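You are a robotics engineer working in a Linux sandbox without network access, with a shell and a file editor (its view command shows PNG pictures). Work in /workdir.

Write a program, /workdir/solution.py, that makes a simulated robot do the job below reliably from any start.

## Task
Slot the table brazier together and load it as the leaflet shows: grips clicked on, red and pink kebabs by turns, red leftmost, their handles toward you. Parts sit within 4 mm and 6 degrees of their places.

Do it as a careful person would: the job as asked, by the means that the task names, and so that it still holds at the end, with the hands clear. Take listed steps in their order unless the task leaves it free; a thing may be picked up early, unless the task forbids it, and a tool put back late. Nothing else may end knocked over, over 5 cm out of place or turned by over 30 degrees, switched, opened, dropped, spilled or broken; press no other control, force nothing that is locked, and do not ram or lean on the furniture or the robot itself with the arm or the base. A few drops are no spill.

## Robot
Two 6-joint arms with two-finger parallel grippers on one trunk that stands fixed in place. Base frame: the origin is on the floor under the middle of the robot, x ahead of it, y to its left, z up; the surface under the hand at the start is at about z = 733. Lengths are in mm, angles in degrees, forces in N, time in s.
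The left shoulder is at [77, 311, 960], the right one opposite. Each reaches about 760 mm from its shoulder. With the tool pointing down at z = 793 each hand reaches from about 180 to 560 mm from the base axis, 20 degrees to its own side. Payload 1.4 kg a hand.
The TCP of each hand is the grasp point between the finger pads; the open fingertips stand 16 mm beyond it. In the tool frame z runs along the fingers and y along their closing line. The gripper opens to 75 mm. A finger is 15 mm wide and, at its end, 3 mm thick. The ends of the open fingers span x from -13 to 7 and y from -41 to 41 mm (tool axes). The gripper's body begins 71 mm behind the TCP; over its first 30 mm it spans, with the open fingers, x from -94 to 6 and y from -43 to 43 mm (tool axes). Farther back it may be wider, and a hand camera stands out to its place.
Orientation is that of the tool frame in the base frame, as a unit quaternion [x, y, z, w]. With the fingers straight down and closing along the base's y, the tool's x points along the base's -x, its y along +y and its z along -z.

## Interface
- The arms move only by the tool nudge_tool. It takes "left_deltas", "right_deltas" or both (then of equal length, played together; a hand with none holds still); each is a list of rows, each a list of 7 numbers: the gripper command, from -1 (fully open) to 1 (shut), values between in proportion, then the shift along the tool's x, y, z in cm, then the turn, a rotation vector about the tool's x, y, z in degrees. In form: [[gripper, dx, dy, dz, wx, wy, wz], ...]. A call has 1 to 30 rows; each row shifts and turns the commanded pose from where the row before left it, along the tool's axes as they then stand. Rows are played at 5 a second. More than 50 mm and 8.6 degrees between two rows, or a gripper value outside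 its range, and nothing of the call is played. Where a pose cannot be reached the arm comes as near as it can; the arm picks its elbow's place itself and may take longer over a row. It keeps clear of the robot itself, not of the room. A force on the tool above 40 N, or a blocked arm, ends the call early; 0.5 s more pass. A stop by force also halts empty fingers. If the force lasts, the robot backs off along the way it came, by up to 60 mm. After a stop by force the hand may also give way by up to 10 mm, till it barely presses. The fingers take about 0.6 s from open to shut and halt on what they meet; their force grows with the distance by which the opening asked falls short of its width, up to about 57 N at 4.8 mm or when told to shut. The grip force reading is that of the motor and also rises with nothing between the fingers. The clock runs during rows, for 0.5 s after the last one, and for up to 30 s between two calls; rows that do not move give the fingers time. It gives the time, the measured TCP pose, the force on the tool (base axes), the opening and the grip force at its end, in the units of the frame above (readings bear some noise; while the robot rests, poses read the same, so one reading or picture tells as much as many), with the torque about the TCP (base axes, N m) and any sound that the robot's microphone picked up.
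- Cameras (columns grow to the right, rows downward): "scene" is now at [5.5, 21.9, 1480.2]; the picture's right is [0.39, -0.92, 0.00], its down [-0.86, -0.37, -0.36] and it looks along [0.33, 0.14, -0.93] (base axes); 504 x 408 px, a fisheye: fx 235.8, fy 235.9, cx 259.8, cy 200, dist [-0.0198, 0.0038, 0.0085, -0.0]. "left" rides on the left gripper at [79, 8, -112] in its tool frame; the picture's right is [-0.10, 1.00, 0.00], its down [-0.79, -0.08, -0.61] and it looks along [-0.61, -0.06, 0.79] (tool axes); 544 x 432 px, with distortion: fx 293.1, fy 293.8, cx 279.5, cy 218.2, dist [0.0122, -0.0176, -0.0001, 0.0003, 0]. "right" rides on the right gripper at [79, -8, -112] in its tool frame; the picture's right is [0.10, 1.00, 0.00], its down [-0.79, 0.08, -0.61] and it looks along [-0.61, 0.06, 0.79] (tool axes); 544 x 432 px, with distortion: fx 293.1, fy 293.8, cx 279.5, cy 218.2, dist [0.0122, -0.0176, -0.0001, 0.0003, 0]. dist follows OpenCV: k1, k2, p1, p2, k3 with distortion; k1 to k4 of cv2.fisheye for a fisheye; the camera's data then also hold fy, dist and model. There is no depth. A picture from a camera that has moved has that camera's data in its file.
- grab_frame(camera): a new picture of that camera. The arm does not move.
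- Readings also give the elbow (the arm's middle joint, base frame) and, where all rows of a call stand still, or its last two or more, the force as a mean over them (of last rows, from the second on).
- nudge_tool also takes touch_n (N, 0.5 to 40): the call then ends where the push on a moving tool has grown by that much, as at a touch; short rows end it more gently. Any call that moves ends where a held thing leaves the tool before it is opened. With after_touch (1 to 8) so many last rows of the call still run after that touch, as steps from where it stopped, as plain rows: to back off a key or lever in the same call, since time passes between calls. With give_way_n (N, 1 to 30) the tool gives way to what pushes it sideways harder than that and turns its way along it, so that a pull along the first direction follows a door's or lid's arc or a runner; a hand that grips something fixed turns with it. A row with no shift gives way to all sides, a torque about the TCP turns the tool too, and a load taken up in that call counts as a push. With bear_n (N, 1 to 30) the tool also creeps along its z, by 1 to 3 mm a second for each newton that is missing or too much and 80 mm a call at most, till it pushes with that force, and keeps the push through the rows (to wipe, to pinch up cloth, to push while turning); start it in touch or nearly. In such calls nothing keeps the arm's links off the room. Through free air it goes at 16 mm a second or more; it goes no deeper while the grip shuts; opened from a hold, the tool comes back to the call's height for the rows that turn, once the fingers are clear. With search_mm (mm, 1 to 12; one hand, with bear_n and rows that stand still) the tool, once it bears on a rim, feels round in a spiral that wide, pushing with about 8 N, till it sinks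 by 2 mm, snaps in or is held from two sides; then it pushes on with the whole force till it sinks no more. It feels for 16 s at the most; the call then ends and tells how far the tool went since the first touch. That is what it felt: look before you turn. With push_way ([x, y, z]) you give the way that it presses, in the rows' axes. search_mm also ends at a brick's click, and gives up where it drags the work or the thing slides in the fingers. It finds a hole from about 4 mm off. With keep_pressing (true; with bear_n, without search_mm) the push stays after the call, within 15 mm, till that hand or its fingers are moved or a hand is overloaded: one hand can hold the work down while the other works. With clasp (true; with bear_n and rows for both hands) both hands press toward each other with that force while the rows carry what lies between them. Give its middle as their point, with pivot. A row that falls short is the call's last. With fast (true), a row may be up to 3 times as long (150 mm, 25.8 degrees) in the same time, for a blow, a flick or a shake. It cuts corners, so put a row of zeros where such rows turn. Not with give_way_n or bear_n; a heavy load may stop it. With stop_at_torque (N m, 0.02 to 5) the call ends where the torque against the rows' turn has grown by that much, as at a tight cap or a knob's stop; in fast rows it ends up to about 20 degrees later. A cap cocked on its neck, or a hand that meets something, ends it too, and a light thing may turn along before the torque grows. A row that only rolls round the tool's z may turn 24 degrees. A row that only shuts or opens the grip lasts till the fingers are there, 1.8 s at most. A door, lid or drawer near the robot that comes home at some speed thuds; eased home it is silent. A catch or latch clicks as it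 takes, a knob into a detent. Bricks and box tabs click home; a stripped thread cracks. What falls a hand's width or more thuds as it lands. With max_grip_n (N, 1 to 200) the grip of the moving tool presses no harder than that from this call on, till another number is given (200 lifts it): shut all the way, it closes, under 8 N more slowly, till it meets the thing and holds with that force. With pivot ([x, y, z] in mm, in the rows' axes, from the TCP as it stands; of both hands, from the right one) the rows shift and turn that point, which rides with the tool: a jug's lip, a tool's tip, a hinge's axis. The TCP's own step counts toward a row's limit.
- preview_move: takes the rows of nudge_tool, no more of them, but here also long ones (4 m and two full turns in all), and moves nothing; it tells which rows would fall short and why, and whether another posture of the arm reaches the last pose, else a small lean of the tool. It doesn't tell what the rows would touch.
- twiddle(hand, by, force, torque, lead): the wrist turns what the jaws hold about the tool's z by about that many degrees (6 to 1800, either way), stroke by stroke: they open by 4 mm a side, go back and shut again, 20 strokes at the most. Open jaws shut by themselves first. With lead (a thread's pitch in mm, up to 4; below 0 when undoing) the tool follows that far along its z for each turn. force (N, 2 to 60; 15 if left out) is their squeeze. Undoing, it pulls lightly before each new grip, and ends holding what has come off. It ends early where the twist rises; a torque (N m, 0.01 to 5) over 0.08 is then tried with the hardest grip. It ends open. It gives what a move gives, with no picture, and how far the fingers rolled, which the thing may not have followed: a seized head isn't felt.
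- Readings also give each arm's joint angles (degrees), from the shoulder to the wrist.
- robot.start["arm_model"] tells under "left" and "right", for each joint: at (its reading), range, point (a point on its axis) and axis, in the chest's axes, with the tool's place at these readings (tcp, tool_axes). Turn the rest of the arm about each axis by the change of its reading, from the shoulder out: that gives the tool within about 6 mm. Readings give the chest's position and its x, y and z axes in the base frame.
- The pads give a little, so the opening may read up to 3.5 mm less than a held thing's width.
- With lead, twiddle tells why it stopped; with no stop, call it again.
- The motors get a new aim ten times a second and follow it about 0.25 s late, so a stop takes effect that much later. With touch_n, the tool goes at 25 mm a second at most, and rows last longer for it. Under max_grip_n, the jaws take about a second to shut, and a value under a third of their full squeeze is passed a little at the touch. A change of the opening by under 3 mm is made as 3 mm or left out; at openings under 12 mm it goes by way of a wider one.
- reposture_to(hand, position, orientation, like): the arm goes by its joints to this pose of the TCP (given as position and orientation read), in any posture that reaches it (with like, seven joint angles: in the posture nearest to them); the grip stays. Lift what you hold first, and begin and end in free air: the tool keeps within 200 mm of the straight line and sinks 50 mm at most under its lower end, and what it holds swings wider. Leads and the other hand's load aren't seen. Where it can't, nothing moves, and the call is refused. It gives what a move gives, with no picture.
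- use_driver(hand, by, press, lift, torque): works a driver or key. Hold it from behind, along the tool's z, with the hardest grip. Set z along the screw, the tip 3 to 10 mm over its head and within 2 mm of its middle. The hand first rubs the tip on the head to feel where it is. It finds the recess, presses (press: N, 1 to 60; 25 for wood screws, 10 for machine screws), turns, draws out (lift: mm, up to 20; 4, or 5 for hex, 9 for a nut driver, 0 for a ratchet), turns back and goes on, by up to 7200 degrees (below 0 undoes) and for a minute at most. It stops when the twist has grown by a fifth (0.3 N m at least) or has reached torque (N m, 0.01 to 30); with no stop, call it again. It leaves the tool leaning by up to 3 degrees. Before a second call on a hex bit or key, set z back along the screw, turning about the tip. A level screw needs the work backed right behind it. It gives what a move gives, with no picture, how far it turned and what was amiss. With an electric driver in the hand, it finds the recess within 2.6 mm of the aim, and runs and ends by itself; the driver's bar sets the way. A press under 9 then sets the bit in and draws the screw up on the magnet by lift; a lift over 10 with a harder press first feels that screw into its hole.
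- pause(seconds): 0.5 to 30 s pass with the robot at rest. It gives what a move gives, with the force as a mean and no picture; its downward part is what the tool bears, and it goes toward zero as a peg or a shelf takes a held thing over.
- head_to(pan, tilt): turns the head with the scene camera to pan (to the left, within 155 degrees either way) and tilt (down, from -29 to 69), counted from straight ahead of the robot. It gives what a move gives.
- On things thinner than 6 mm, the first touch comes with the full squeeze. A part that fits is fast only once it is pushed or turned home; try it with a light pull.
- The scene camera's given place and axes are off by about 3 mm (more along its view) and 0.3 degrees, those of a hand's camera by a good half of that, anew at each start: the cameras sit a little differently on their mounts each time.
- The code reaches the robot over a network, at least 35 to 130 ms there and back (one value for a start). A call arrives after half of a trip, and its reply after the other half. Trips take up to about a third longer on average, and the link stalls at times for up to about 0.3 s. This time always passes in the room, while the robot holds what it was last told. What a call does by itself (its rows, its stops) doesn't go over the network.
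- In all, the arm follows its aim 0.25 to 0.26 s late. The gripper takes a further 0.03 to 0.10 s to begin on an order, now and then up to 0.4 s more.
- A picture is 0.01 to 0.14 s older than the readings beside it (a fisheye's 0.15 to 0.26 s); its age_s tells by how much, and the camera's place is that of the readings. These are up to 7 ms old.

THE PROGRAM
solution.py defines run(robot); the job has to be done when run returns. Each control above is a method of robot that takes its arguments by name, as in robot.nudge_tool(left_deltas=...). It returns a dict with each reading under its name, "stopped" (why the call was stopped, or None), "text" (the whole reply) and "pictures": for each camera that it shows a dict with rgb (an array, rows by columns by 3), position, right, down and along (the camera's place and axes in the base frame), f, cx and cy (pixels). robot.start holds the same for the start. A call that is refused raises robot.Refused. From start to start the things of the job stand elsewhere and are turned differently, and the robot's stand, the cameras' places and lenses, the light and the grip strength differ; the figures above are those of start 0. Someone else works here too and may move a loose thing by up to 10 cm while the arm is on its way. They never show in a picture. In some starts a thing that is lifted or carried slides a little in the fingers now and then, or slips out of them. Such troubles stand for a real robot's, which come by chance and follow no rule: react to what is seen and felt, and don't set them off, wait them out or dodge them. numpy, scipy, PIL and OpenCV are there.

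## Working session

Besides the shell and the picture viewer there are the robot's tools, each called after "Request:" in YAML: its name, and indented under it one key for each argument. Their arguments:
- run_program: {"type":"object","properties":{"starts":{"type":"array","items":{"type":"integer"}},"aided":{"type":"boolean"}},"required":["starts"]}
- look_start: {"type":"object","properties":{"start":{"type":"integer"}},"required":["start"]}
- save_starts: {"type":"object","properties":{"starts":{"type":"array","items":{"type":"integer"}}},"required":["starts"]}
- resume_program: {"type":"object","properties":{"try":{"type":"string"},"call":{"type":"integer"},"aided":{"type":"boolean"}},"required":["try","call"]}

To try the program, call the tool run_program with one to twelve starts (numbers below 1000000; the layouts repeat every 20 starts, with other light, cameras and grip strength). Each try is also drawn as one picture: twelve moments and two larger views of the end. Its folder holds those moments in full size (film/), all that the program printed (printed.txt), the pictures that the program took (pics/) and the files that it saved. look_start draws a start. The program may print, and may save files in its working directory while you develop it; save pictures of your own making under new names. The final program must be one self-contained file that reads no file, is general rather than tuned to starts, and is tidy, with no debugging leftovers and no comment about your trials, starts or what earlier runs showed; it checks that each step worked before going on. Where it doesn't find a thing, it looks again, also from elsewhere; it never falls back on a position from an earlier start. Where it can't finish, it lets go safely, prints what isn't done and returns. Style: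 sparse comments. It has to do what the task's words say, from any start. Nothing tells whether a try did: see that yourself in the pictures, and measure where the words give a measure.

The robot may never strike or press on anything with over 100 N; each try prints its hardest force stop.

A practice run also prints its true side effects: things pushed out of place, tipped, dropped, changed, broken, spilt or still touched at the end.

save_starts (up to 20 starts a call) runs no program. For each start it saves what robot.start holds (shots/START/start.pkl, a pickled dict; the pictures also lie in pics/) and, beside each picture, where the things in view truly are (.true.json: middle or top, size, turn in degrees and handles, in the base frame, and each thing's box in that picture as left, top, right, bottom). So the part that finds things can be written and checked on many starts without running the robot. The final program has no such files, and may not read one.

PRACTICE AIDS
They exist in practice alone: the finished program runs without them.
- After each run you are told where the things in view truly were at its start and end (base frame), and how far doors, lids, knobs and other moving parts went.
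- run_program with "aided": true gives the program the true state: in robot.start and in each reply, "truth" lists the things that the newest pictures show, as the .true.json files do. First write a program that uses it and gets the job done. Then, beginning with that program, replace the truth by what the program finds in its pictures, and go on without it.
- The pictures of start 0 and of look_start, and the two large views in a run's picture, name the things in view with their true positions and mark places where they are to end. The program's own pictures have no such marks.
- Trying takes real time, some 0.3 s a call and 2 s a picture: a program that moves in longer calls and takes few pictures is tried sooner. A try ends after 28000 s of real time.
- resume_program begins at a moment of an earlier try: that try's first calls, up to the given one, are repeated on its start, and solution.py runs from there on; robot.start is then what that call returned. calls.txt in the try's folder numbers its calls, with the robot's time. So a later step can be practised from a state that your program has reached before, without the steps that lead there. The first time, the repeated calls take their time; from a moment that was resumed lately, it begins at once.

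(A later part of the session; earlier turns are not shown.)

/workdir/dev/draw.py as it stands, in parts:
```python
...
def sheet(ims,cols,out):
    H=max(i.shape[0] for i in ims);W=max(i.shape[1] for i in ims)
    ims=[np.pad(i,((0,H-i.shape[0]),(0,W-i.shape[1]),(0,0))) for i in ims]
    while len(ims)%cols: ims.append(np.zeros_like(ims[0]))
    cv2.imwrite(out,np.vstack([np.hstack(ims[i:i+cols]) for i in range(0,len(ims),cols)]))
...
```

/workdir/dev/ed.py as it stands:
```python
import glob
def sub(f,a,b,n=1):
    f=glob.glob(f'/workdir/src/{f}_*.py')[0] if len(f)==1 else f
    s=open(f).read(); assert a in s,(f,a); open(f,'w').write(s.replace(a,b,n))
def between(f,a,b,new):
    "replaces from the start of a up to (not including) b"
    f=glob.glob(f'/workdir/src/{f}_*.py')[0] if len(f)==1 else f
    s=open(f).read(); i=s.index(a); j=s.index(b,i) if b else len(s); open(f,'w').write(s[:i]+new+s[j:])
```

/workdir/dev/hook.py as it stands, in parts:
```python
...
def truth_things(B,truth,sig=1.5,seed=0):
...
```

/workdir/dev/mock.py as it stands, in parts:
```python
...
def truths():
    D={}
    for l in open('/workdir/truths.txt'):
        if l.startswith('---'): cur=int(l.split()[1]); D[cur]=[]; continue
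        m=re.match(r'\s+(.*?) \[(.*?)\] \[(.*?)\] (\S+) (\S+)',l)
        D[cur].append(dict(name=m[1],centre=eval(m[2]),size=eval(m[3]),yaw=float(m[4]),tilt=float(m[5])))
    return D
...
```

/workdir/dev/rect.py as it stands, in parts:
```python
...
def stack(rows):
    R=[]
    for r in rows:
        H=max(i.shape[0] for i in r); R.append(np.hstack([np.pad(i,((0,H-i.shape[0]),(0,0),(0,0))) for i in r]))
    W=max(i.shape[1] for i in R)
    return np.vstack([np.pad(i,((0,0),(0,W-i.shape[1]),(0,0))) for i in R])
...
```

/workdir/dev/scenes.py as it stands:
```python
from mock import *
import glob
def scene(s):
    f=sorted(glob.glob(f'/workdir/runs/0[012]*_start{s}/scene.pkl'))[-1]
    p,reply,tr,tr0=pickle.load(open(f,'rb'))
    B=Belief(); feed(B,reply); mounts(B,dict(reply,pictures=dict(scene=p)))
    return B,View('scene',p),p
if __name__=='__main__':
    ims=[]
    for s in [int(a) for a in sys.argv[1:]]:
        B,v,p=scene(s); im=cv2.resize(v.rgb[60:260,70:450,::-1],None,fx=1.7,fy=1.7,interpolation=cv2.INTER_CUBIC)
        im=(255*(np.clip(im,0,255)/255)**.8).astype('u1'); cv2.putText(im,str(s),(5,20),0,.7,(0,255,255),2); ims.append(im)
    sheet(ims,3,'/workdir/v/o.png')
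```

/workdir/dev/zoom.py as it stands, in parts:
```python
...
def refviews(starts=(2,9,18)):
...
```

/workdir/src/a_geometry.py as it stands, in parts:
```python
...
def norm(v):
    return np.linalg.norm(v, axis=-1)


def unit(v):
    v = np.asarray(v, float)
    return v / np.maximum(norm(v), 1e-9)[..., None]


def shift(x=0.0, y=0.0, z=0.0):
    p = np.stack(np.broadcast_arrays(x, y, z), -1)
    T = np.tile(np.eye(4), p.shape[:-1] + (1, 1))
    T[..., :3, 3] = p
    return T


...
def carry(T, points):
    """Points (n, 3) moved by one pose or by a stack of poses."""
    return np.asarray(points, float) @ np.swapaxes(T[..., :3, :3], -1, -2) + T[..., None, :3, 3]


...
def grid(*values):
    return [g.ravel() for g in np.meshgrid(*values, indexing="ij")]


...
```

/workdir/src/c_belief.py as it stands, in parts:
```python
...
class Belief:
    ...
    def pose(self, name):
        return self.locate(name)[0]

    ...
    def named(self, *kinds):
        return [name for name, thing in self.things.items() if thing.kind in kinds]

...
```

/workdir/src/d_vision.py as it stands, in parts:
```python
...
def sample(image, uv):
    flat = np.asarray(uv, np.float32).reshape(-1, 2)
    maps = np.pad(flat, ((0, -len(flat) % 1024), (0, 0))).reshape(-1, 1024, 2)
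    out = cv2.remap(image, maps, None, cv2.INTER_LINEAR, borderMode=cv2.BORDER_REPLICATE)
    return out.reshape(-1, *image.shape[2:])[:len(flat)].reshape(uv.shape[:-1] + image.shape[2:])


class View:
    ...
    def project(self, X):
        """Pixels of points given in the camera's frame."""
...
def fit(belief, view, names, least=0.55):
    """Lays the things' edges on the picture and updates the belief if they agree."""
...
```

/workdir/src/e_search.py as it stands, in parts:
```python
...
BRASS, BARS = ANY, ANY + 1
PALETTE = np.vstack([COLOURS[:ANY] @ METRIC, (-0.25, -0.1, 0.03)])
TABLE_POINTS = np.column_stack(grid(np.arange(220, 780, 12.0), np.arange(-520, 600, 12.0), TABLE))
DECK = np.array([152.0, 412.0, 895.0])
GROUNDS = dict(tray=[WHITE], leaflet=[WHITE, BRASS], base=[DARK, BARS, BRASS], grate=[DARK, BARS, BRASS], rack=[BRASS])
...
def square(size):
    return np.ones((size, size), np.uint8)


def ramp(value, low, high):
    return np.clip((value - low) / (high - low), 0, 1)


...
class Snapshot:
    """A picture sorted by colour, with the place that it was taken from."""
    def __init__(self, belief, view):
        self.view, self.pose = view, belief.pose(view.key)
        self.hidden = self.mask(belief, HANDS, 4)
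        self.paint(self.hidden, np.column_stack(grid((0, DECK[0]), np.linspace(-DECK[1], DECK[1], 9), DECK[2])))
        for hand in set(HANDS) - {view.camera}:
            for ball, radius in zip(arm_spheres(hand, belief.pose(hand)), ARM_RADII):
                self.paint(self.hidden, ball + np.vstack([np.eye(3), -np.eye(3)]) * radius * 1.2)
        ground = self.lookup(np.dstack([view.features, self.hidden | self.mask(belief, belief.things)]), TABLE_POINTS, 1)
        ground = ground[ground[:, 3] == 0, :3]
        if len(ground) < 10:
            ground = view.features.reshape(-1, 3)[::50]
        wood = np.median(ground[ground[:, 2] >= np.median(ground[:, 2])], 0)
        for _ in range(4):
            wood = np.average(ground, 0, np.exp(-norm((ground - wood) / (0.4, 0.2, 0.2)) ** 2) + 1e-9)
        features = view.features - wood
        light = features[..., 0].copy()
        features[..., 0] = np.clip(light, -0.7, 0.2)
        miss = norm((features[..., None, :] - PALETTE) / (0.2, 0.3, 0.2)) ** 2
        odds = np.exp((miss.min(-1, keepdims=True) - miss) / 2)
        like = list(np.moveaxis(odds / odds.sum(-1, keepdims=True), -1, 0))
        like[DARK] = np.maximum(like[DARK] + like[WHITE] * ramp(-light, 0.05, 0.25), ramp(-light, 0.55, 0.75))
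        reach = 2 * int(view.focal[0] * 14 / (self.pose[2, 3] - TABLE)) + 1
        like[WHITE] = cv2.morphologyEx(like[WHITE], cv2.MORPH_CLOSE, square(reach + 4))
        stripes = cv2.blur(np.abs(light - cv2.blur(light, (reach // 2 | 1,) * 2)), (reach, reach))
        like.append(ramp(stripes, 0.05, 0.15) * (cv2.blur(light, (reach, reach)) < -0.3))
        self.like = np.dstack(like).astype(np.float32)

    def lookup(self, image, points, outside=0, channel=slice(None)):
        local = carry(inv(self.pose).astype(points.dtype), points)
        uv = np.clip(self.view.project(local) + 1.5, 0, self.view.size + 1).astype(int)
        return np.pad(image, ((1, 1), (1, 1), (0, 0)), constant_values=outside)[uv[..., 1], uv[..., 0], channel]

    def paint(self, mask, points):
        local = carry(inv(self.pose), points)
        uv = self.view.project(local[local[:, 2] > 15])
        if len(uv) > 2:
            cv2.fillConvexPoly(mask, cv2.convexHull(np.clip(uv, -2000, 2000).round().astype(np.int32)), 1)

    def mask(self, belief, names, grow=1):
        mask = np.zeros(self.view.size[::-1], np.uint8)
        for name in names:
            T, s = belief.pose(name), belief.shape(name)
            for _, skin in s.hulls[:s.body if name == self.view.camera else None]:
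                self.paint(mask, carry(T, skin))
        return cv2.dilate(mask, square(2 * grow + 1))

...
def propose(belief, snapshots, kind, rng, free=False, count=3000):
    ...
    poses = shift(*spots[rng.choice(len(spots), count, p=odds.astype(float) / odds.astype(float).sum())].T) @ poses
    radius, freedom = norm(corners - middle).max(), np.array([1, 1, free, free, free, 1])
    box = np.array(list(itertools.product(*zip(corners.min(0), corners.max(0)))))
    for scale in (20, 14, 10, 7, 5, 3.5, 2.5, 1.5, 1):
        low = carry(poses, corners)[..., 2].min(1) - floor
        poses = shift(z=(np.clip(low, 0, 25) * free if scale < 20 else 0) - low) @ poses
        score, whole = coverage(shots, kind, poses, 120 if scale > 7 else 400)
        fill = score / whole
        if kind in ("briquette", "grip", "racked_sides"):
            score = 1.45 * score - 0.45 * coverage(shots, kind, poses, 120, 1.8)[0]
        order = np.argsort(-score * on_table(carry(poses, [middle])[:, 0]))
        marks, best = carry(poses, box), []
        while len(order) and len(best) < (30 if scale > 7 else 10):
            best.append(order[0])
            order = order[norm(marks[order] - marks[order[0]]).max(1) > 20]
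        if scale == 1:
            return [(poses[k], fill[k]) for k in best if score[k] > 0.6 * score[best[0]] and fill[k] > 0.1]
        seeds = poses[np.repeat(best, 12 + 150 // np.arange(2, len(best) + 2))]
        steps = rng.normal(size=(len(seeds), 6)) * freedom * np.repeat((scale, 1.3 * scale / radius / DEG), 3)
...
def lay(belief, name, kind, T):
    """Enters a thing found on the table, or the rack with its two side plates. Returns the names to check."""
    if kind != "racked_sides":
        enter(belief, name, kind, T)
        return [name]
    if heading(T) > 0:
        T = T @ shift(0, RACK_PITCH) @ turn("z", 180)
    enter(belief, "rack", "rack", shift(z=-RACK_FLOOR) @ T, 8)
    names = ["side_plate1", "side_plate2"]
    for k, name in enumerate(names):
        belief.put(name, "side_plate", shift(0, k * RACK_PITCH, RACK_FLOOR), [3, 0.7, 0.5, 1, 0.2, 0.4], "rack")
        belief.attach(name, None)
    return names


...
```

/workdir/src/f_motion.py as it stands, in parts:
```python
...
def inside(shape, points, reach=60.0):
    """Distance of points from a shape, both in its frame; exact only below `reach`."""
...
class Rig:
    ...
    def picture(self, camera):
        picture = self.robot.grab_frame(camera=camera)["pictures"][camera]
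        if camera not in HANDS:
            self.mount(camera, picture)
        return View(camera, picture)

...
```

```bash
cd /workdir; python3 - <<'EOF'
import sys; sys.path.insert(0,'dev')
from ed import *
between('e',"        ground = self.lookup(","        light = features","""        features = self.features = view.features - self.wood(self.hidden | self.mask(belief, belief.things))
""")
sub('e',"    def lookup(","""    def wood(self, covered):
        \"\"\"The colour of the bare table, as it varies over the picture.\"\"\"
        features, table = self.view.features, np.zeros_like(covered)
        for y in range(-520, 560, 120):
            self.paint(table, np.column_stack(grid(np.linspace(220, 800, 6), (y, y + 120), TABLE)))
        bare = table > covered
        ground = features[bare] if bare.sum() > 100 else features.reshape(-1, 3)
        wood = np.median(ground[ground[:, 2] >= np.median(ground[:, 2])], 0)
        size = int(self.view.focal[0] * 170 / (self.pose[2, 3] - TABLE))
        for scale in (4 * size, size, size, size):
            weight = (bare * np.exp(-norm((features - wood - (0.08, 0, 0)) / (0.25, 0.2, 0.2)) ** 2) + 1e-4)[..., None]
            sums = np.dstack([weight * np.where(weight > 1e-3, features, wood), weight]).astype(np.float32)
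            sums = cv2.blur(cv2.blur(sums, (scale, scale)), (scale, scale))
            wood = sums[..., :3] / sums[..., 3:]
        return wood

    def lookup(""")
sub('e',"TABLE_POINTS = np.column_stack(grid(np.arange(220, 780, 12.0), np.arange(-520, 600, 12.0), TABLE))\n","")
EOF
cat > dev/t14.py <<'EOF'
from scenes import *
from e_search import *
D=truths(); ims=[]
for s in range(20):
    B,v,p=scene(s); S=Snapshot(B,v); truth_things(B,D[s]); fit(B,v,['base','grate','tray']); S.pose=B.pose(v.key)
    out=[]
    for n in B.named('side_plate'):
        f=S.lookup(S.features,carry(B.pose(n),np.column_stack(grid(np.arange(-120,121,5),0,np.arange(15,60,5.)))))
        out.append(np.median(f,0)*100)
    m=S.mask(B,B.things,4)|S.hidden; f=S.lookup(np.dstack([S.features,m]),np.column_stack(grid(np.arange(280,750,5),np.arange(-450,550,5.),TABLE)),1); f=f[f[:,3]==0,:3]
    print(s,*out,np.percentile(f,(10,50,90),axis=0).T.ravel()*100)
    ims.append(np.clip(128+S.features[100:260,70:260]*(250,500,250),0,255).astype('u1')[...,[2,0,1]])
sheet([cv2.resize(i,None,fx=2,fy=2) for i in ims],5,'/workdir/v/o.png')
EOF
cd dev; python3 t14.py
```

```text
0 [-23.8  -3.8  12.4] [-15.6  -1.6 -22.4] [ -6.8   2.7  10.5 -10.9  -1.5   8.8  -6.    0.1   5.5]
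1 [-42.7 -11.6  12.5] [-29.7 -12.9 -12.5] [ -5.9   2.3  10.6 -14.4  -1.2   8.7 -23.6   0.1   6. ]
2 [-37.9  -6.5  14.2] [-28.   -9.2  -1.1] [-14.4   2.4  20.  -19.9  -2.    6.2 -60.5  -1.4   4.8]
3 [-41.4  -5.8  15.4] [-29.6 -10.9   8.5] [ -6.1   2.2  11.8 -12.4  -1.7   7.9 -32.5  -0.1   6. ]
4 [-21.1  -0.6  12.2] [-17.   -4.6   3.2] [-13.6   1.3  18.9 -14.1  -2.   10.5 -56.5  -1.2   6. ]
5 [-38.5  -5.8  11.8] [-31.3 -11.4   1.7] [ -6.9   2.9  13.2 -13.6  -1.7   7.5 -50.2  -0.2   5.4]
6 [-26.3  -6.7  12.9] [-26.8 -10.3   9.1] [-11.1   2.   20.  -20.9  -3.2   9.8 -57.7  -1.5   5. ]
7 [-23.8  -9.7  11.4] [-21.9 -15.7   6. ] [-11.7   1.8  20.  -23.2  -0.7   5.3 -62.1  -0.3   4.6]
8 [-53.4  -1.9  14. ] [-34.6  -8.2  10. ] [ -5.8   2.7  16.2 -13.5  -2.2   5.2 -55.9  -0.6   5. ]
9 [-33.5  -3.2  14.5] [-33.9  -8.9   4.9] [ -6.2   2.7  13.   -9.3  -1.7   4.2 -48.9  -0.2   5.6]
10 [-30.4  -2.6  13.9] [-27.9  -9.    9.2] [-19.    1.2  20.  -18.6  -1.3  10.3 -61.4  -1.2   6.3]
11 [-18.3  -6.    6.7] [-13.9 -10.9  -0.9] [ -8.1   2.   12.7 -11.9  -1.1   5.7 -37.8  -0.    4.9]
12 [-38.1  -1.4   9.7] [-27.6  -9.6   8.7] [-13.8   3.3  20.  -25.   -3.    9.2 -61.3  -2.5   5.6]
13 [-31.5  -3.3   9.9] [-28.9  -8.8   9.9] [-11.    2.6  20.  -16.5  -2.3   8.1 -57.   -1.5   5.1]
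14 [-38.5  -4.1  17.7] [-32.8  -6.7  11.6] [-12.3   2.2  20.  -19.8  -2.8   9.2 -59.2  -1.5   5.7]
15 [-35.3  -1.9   8.8] [-26.8  -7.4   7.2] [ -4.7   4.1  11.7 -10.7  -2.1   4.8 -43.8   0.1   5. ]
16 [-38.2  -6.1  11.9] [-30.4 -12.1   6.5] [ -5.6   3.2  15.6 -12.8  -1.6   4.7 -50.6   0.    5.1]
17 [-32.2  -8.3  16.6] [-27.  -11.5   6. ] [-12.    2.1  20.  -20.   -2.2   7.1 -58.3  -1.6   4.6]
18 [-30.5  -2.   14.2] [-24.8  -0.  -10.4] [ -4.9   3.2  20.  -19.7  -2.8   6.3 -57.5  -0.5   5.5]
19 [-37.1  -9.8  14.8] [-32.1 -18.3   6.2] [ -7.6   2.8  14.5 -16.6  -1.7   9.4 -51.2  -0.1   6.3]
```

View /workdir/v/o.png

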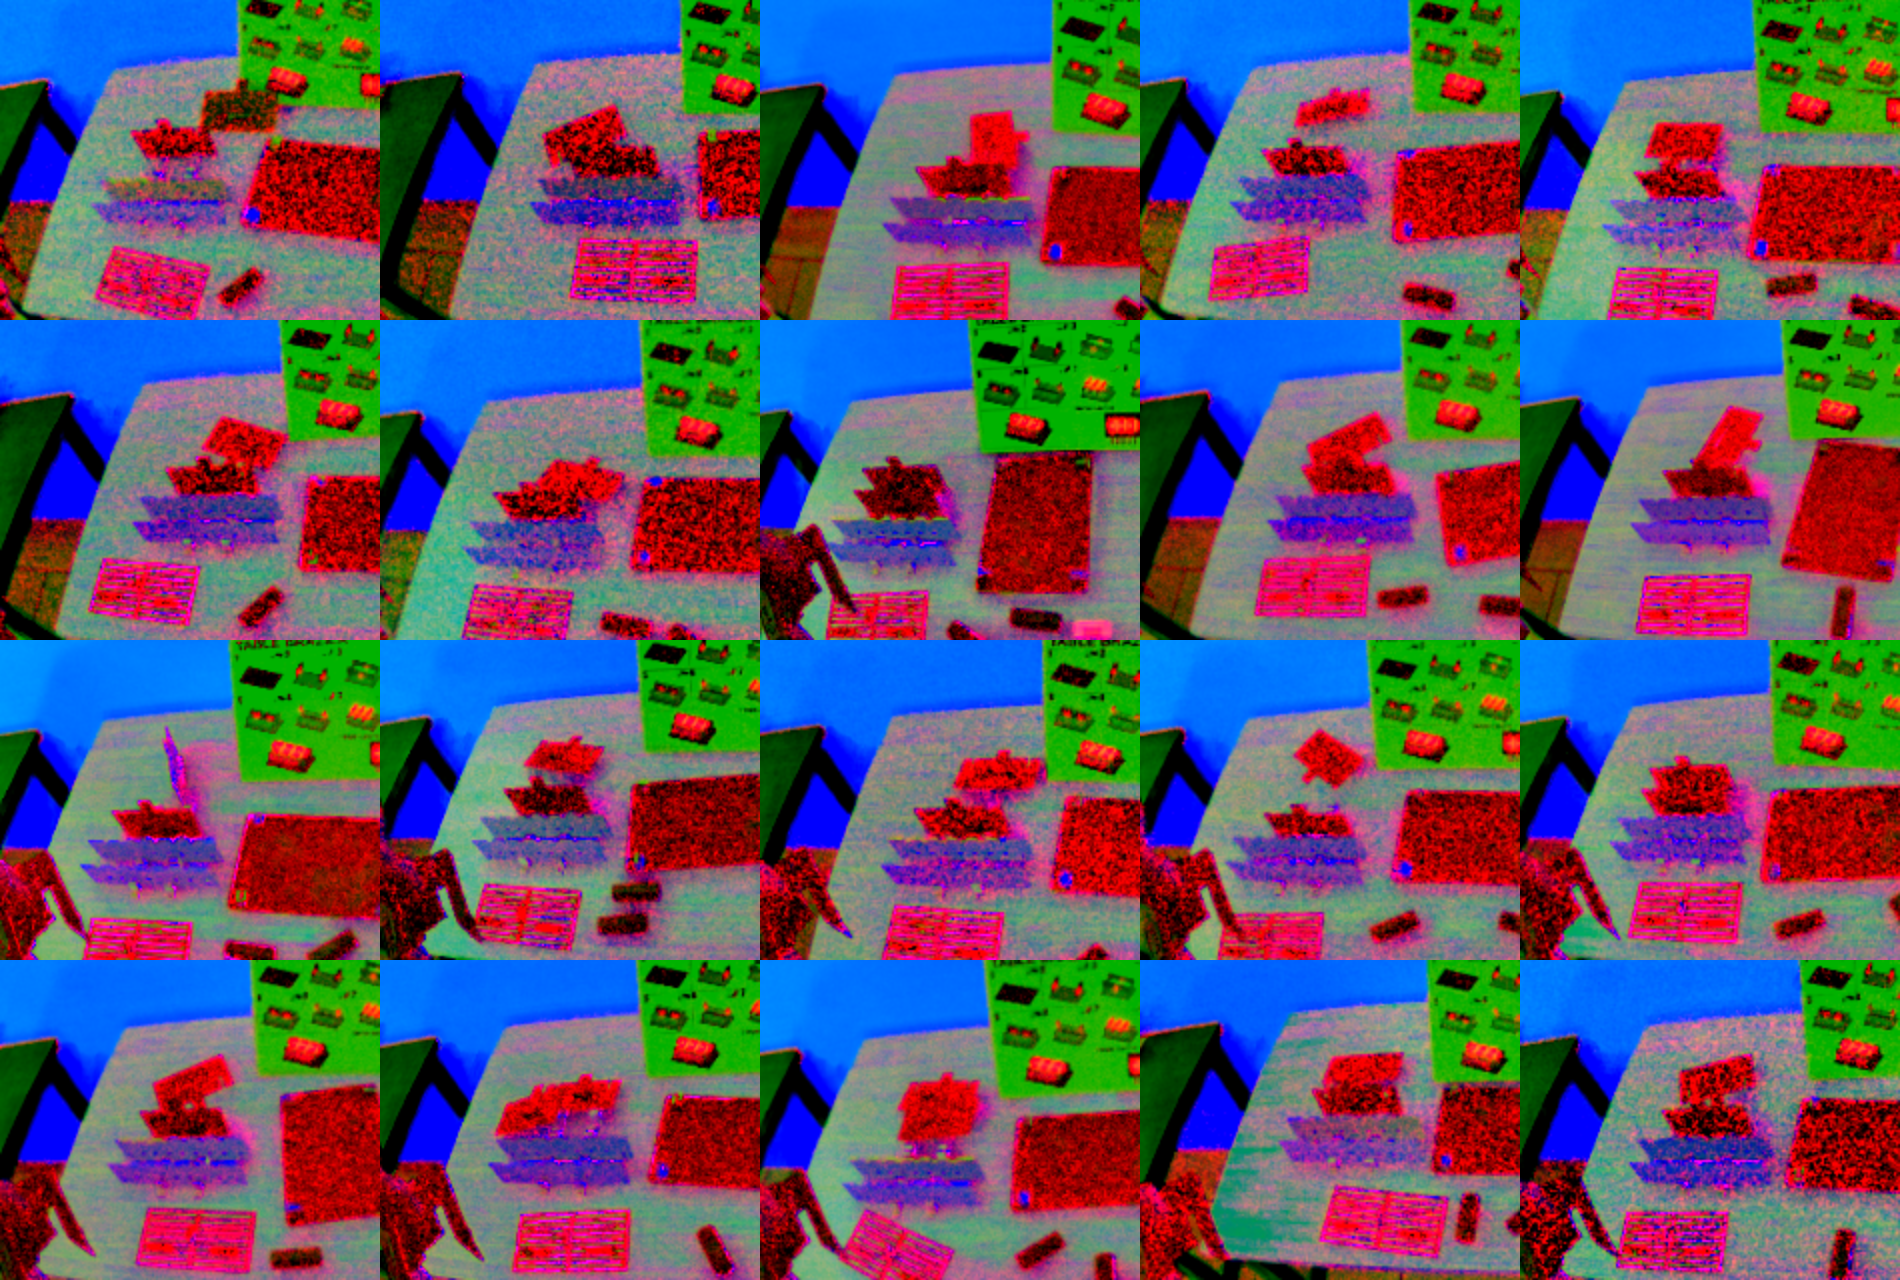

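```bash
cd /workdir; python3 - <<'EOF'
import sys; sys.path.insert(0,'dev')
from ed import *
between('e',"        features = self.features","        self.like =","""        features = view.features - self.wood(self.hidden | self.mask(belief, belief.things))
        light = features[..., 0].copy()
        features[..., 0] = np.clip(light, -0.7, 0.2)
        miss = norm((features[..., None, :] - PALETTE) / (0.2, 0.3, 0.2)) ** 2
        odds = np.exp((miss.min(-1, keepdims=True) - miss) / 2)
        like = list(np.moveaxis(odds / odds.sum(-1, keepdims=True), -1, 0))
        like[DARK] = np.maximum(like[DARK] + like[WHITE] * ramp(light, -0.05, -0.25), ramp(light, -0.55, -0.75))
        reach = 2 * int(view.focal[0] * 14 / (self.pose[2, 3] - TABLE)) + 1
        like[WHITE] = cv2.morphologyEx(like[WHITE], cv2.MORPH_CLOSE, square(reach + 4))
        _, hue, saturation = np.moveaxis(cv2.blur(features, (3, 3)), -1, 0)
        like[BRASS] = ramp(light, -0.05, -0.18) * ramp(hue, 0.16, 0.04) * ramp(np.abs(saturation), 0.4, 0.25)
        stripes = cv2.blur(np.abs(light - cv2.blur(light, (reach // 2 | 1,) * 2)), (reach, reach))
        like.append(ramp(stripes, 0.05, 0.15) * (cv2.blur(light, (reach, reach)) < -0.3))
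""")
EOF
cd dev; python3 t13.py -v $(seq 0 19) | grep -v "kebab\|grip\|base\|tray\|grate\|briq" | awk '/leaflet/{next} /racked/{printf "[%s %s] ",$2,$3;next} {print}'
```

```text
[0.35 0.37] [0.43 0.34] [0.5 0.33] [0.36 0.36] 0 l: T: B:4/0 G:2/0 r:MISS r:3/0 r:3/1 r:3/0 p:4/0 p:6/0 p:8/0 Q:3/1 Q:2/0 g:4/1/179 g:5/1/1 4s
[0.92 0.8] 1 l: T: B:5/1 G:5/1 r:5/0 r:3/0 r:2/0 r:3/0 p:2/0 p:3/0 p:2/0 Q:3/0 Q:3/1 g:3/2/178 g:3/3/0 3s
[0.3 0.29] [0.94 0.69] 2 l: T: B:7/0 G:7/0 r:8/0 r:6/0 r:4/0 r:6/0 p:7/0 p:6/0 p:7/0 Q:5/0 Q:5/0 g:5/2/0 g:5/1/179 4s
[0.91 0.72] 3 l: T: B:7/1 G:4/1 r:6/0 r:5/0 r:7/1 r:9/0 p:8/0 p:7/1 p:8/0 Q:4/0 Q:5/1 g:6/0/180 g:5/0/0 4s
[0.68 0.66] 4 l: T: B:5/1 G:2/1 r:2/0 r:3/0 r:3/0 r:3/0 p:3/0 p:4/0 p:4/0 Q:3/0 Q:3/0 g:3/1/1 g:3/1/179 4s
[0.93 0.77] 5 l: T: B:7/0 G:7/0 r:7/0 r:8/0 r:7/0 r:7/0 p:7/0 p:5/0 p:6/0 Q:6/0 Q:5/1 g:5/1/179 g:4/3/3 4s
[0.93 0.66] 6 l: T: B:4/0 G:3/0 r:2/0 r:1/0 r:2/0 r:1/0 p:1/0 p:6/0 p:2/0 Q:3/0 Q:4/0 g:3/2/2 g:2/4/4 4s
[0.9 0.62] 7 l: T: B:7/1 G:7/0 r:8/0 r:6/1 r:5/1 r:5/1 p:4/1 p:7/1 p:5/0 Q:6/1 Q:5/0 g:5/0/180 g:5/0/180 4s
[0.61 0.66] [0.33 0.29] [0.78 0.66] 8 l: T: B:5/1 G:6/0 r:6/0 r:4/0 r:5/0 r:6/0 p:6/0 p:7/0 p:6/0 Q:2/0 Q:4/0 g:2/1/1 g:2/1/1 4s
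[0.34 0.22] [0.83 0.67] 9 l: T: B:4/0 G:2/0 r:2/0 r:3/0 r:3/0 r:4/0 p:5/0 p:5/0 p:3/0 Q:1/0 Q:2/1 g:3/0/180 g:3/0/0 4s
[0.88 0.66] 10 l: T: B:5/0 G:2/0 r:2/0 r:4/0 r:4/0 r:3/0 p:3/0 p:3/0 p:4/0 Q:3/1 Q:4/1 g:3/0/180 g:4/1/1 4s
[0.57 0.47] [0.51 0.45] [0.57 0.48] [0.58 0.45] 11 l: T: B:8/0 G:8/0 r:40/1 r:10/1 r:9/0 r:9/0 p:11/1 p:9/0 p:9/0 Q:7/1 Q:7/0 g:7/1/179 g:7/1/0 4s
[0.92 0.76] 12 l: T: B:6/0 G:4/0 r:3/0 r:5/0 r:5/1 r:5/1 p:6/1 p:5/1 p:5/1 Q:3/0 Q:4/0 g:4/2/2 g:3/0/180 4s
[0.91 0.65] 13 l: T: B:11/1 G:10/0 r:9/0 r:14/1 r:11/0 r:11/0 p:11/0 p:10/0 p:11/0 Q:9/0 Q:9/0 g:10/1/179 g:10/1/0 4s
[0.74 0.73] 14 l: T: B:3/1 G:2/1 r:5/0 r:4/0 r:4/0 r:4/0 p:3/0 p:4/0 p:4/0 Q:2/1 Q:2/1 g:2/2/178 g:4/1/0 4s
[0.89 0.58] 15 l: T: B:9/1 G:8/0 r:9/0 r:8/0 r:10/0 r:9/0 p:9/1 p:11/0 p:11/0 Q:9/1 Q:8/1 g:8/3/3 g:11/14/90 4s
[0.71 0.31] [0.63 0.33] [0.73 0.32] [0.76 0.34] 16 l: T: B:5/0 G:2/1 r:22/19 r:7/0 r:8/0 r:7/0 p:9/0 p:9/0 p:9/0 Q:3/1 Q:4/1 g:5/2/0 g:7/3/0 4s
[0.87 0.54] 17 l: T: B:4/1 G:3/0 r:3/0 r:5/0 r:5/0 r:4/1 p:6/1 p:4/0 p:7/1 Q:2/1 Q:3/0 g:4/2/2 g:4/1/179 4s
[0.83 0.58] 18 l: T: B:4/1 G:3/0 r:3/0 r:4/0 r:4/1 r:4/1 p:3/0 p:4/1 p:3/0 Q:2/1 Q:2/0 g:3/1/1 g:3/0/0 4s
[0.88 0.74] 19 l: T: B:4/0 G:2/0 r:2/0 r:5/0 r:5/1 r:5/0 p:4/0 p:4/0 p:5/0 Q:2/0 Q:2/1 g:2/2/2 g:5/2/0 4s
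```

```bash
cd /workdir; python3 - <<'EOF'
import sys; sys.path.insert(0,'dev')
from ed import *
sub('e','if kind in ("briquette", "grip", "racked_sides"):','if kind in ("briquette", "grip"):')
sub('e','shift(z=-RACK_FLOOR) @ T, 8)','shift(z=-RACK_FLOOR) @ T, 14)')
sub('e',"        stripes = cv2.blur(","        like[BRASS] -= cv2.morphologyEx(like[BRASS], cv2.MORPH_OPEN, square(4 * reach))\n        stripes = cv2.blur(")
EOF
cd dev; python3 t13.py -v $(seq 0 19) | grep -v "kebab\|grip\|base\|tray\|grate\|briq" | awk '/leaflet/{next} /racked/{printf "[%s %s %s %s] ",$2,$3,$4,$5;next} {print $1,$6}'
```

```text
[0.75 0.6 [492.9 422.7] 0 r:2/0
[0.94 0.79 [495.6 285.8] 1 r:5/0
[0.94 0.68 [449.6 329.7] 2 r:7/0
[0.96 0.72 [444.7 428.2] 3 r:6/0
[0.71 0.66 [450.8 428.2] 4 r:2/0
[0.96 0.76 [443.2 324.5] 5 r:8/0
[0.94 0.66 [394.1 418.3] 6 r:2/0
[0.89 0.62 [450.2 474.1] 7 r:8/0
[0.88 0.66 [442.8 334.8] 8 r:6/0
[0.89 0.67 [443.2 367.3] 9 r:2/0
[0.89 0.66 [453.9 429.6] 10 r:3/0
[0.62 0.69 [504.9 410.6] 11 r:7/0
[0.95 0.76 [392.9 334.9] 12 r:3/0
[0.97 0.65 [454.7 422.] 13 r:9/0
[0.89 0.74 [444.7 430.9] 14 r:3/0
[0.93 0.59 [496.8 386.2] 15 r:9/0
[0.8 0.34 [524.8 398.9] [0.8 0.34 [533.7 399.4] [0.78 0.34 [483. 391.6] [0.73 0.31 [527.5 399.3] 16 r:21/24
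[0.95 0.58 [448.8 429.4] 17 r:3/0
[0.84 0.58 [494.4 323.8] 18 r:4/0
[0.9 0.74 [441.3 363.6] 19 r:2/0
```

```bash
cd /workdir; python3 - <<'EOF'
import sys; sys.path.insert(0,'dev')
from ed import *
sub('e','''        order = np.argsort(-score * on''','''        if kind == "racked_sides":
            score = score * fill ** 2
        order = np.argsort(-score * on''')
EOF
cd dev; python3 t13.py -v 16 0 11 4 18| grep -v "kebab\|grip\|base\|tray\|grate\|briq" | awk '/leaflet/{next} /racked/{printf "[%s %s %s %s] ",$2,$3,$4,$5;next} {print $1,$6}'
```

```text
[0.97 0.66 [498.4 392.9] 16 r:1/0
[0.76 0.59 [493. 424.6] 0 r:2/0
[0.62 0.7 [504.3 412.1] 11 r:7/0
[0.71 0.66 [450.2 426.7] 4 r:2/0
[0.87 0.58 [549.4 335.3] 18 r:4/0
```

View /workdir/v/o.png

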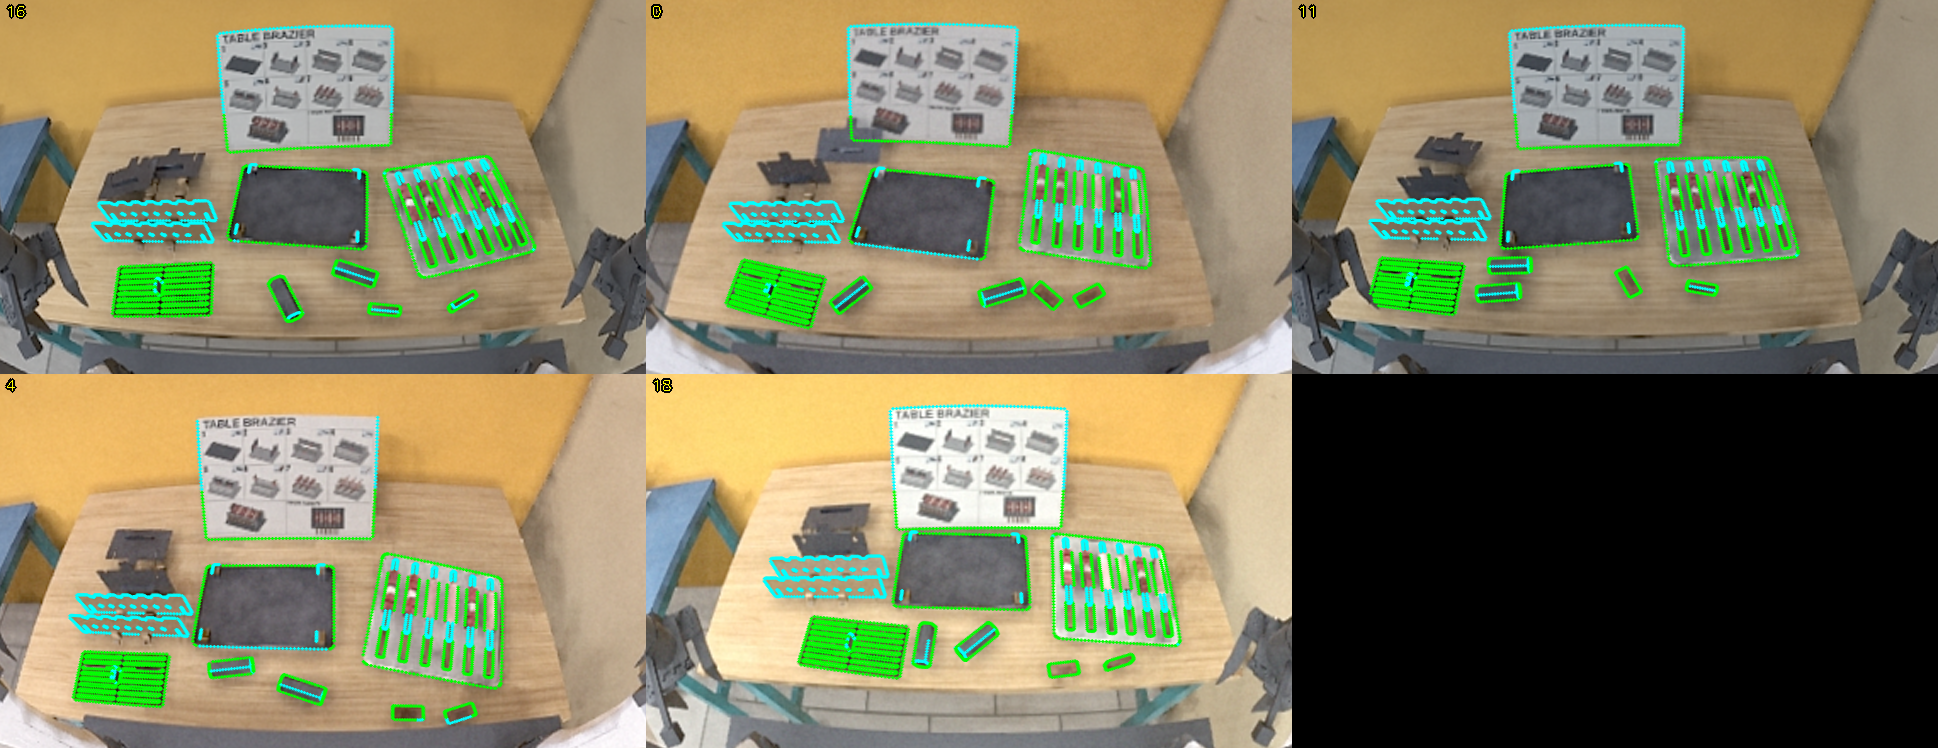

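```bash
cd /workdir/dev; cat zoom.py | head -24; cat > t15.py <<'EOF'
from zoom import *
ims=[]
for s,i,B,v in refviews((2,9,18)):
    C=B.pose(v.key)
    for n in B.named('grip'):
        T=B.pose(n); eye=carry(inv(T),C[None,:3,3])[0]; f=np.sign(eye[1])
        if abs(eye[1])/norm(eye)<.5 or norm(eye)>400: continue
        gx,gz=np.meshgrid(np.arange(-36,36,.5),np.arange(32,-6,-.5)); X=carry(inv(C)@T,np.stack([gx,gx*0+6.5*f,gz],-1)); uv=v.project(X)
        if not v.inside(uv).all(): continue
        im=(255*(sample(v.rgb,uv)/255)**.7).astype('u1')[...,::-1].copy(); cv2.putText(im,f'{s} {i} {norm(eye):.0f}',(2,9),0,.33,(255,255,255),1); ims.append(im)
sheet(ims[:40],10,'/workdir/v/o.png')
EOF
python3 t15.py
```

```text
"zoom.py kind x y z radius count : closest reference views round a point of a part"
from t6 import *
import os
def refviews(starts=(2,9,18)):
    for s in starts:
        B,shots=setup(s); C,inl=pickle.load(open(f'/workdir/v/true{s}.pk','rb'))
        if os.path.exists(f'/workdir/v/obj{s}.pk'):
            for n,T in pickle.load(open(f'/workdir/v/obj{s}.pk','rb')).items(): B.put(n,B.things[n].kind,T,[.1,.1,.1,.05,.05,.05])
        for i,(c,p,rep,_,_) in enumerate(shots[1:]):
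            if inl[i]<100: continue
            feed(B,rep); v=View(c,p); v.key=('scene','mount'); B.mounts['scene']=C[i]; B.renew(v.key,[.2,.2,.2,.05,.05,.05])
            yield s,i+1,B,v
def crop(B,v,n,X,rad,size=460,dots=True,text=''):
    C=B.pose(v.key); eye=C[:3,3]; z=unit(X-eye); x=unit(np.cross(z,UP)); y=np.cross(z,x); g=np.linspace(-rad,rad,size)
    P=X+g[None,:,None]*x+g[:,None,None]*y; uv=v.project((P-eye)@C[:3,:3]).astype('f4')
    im=cv2.remap(v.rgb[:,:,::-1],uv[...,0],uv[...,1],cv2.INTER_CUBIC); im=(255*(np.clip(im,0,255)/255.)**.65).astype('u1')
    E=visible_edges(B,v,[n]) if dots else None
    if E is not None:
        d=carry(B.pose(n),E.local)-eye; d=d/(d@z)[:,None]*norm(X-eye)
        for a,b,c in zip(d@x,d@y,E.contrast): cv2.circle(im,(int((a/rad+1)/2*(size-1)*16),int((b/rad+1)/2*(size-1)*16)),24,(0,255,0) if norm(c) else (255,255,0),-1,cv2.LINE_AA,4)
    cv2.putText(im,text,(4,14),0,.45,(0,0,255),1); return im
if __name__=='__main__':
    kinds=sys.argv[1].split(','); pt=np.array(sys.argv[2:5],float); rad=float(sys.argv[5]); cnt=int(sys.argv[6]); out=[]
    for s,i,B,v in refviews():
```

View /workdir/v/o.png

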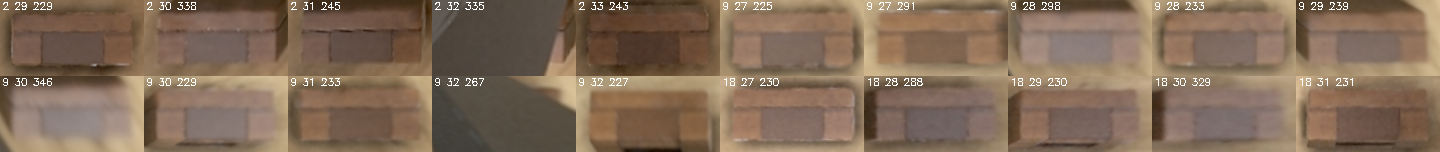

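```bash
cd /workdir; cat >> src/e_search.py <<'EOF'


def pocket_side(belief, view, name):
    """Above 0 if the grey cheek that marks a grip's pocket shows where it is believed to be, below 0 if opposite."""
    T = inv(belief.pose(view.key)) @ belief.pose(name)
    facing = unit(inv(T)[:3, 3])[1]
    x, z = grid((-25, -21, -10, -5, 0, 5, 10, 21, 25), (3, 5, 7, 19, 21, 23))
    redness = sample(view.log, view.project(carry(T, np.c_[x, np.full(len(x), 6.5 * np.sign(facing)), z]))) @ (1, -0.3, -0.3)
    return abs(facing) * redness @ (np.where(np.abs(x) < 15, 1 / 15, -1 / 12) * np.sign(z - 13))
EOF
cat > dev/t15.py <<'EOF'
from zoom import *
from e_search import *
out=[]
for s,i,B,v in refviews((2,9,18)):
    C=B.pose(v.key)
    for n in B.named('grip'):
        T=B.pose(n); eye=carry(inv(T),C[None,:3,3])[0]
        if abs(eye[1])/norm(eye)<.3 or norm(eye)>400: continue
        if v.inside(v.project(carry(inv(C)@T,SHAPES['grip'].corners))).all(): out.append(f'{s}/{i}:{pocket_side(B,v,n):.3f}')
print(*out)
EOF
cd dev; python3 t15.py
```

```text
2/29:0.174 2/30:0.096 2/31:0.116 2/32:0.077 2/33:0.196 2/34:0.001 9/27:0.159 9/27:0.116 9/28:0.105 9/28:0.165 9/29:0.116 9/30:0.056 9/30:0.117 9/31:0.116 9/32:-0.092 9/32:0.104 18/27:0.168 18/28:0.138 18/29:0.116 18/30:0.085 18/31:0.145
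```

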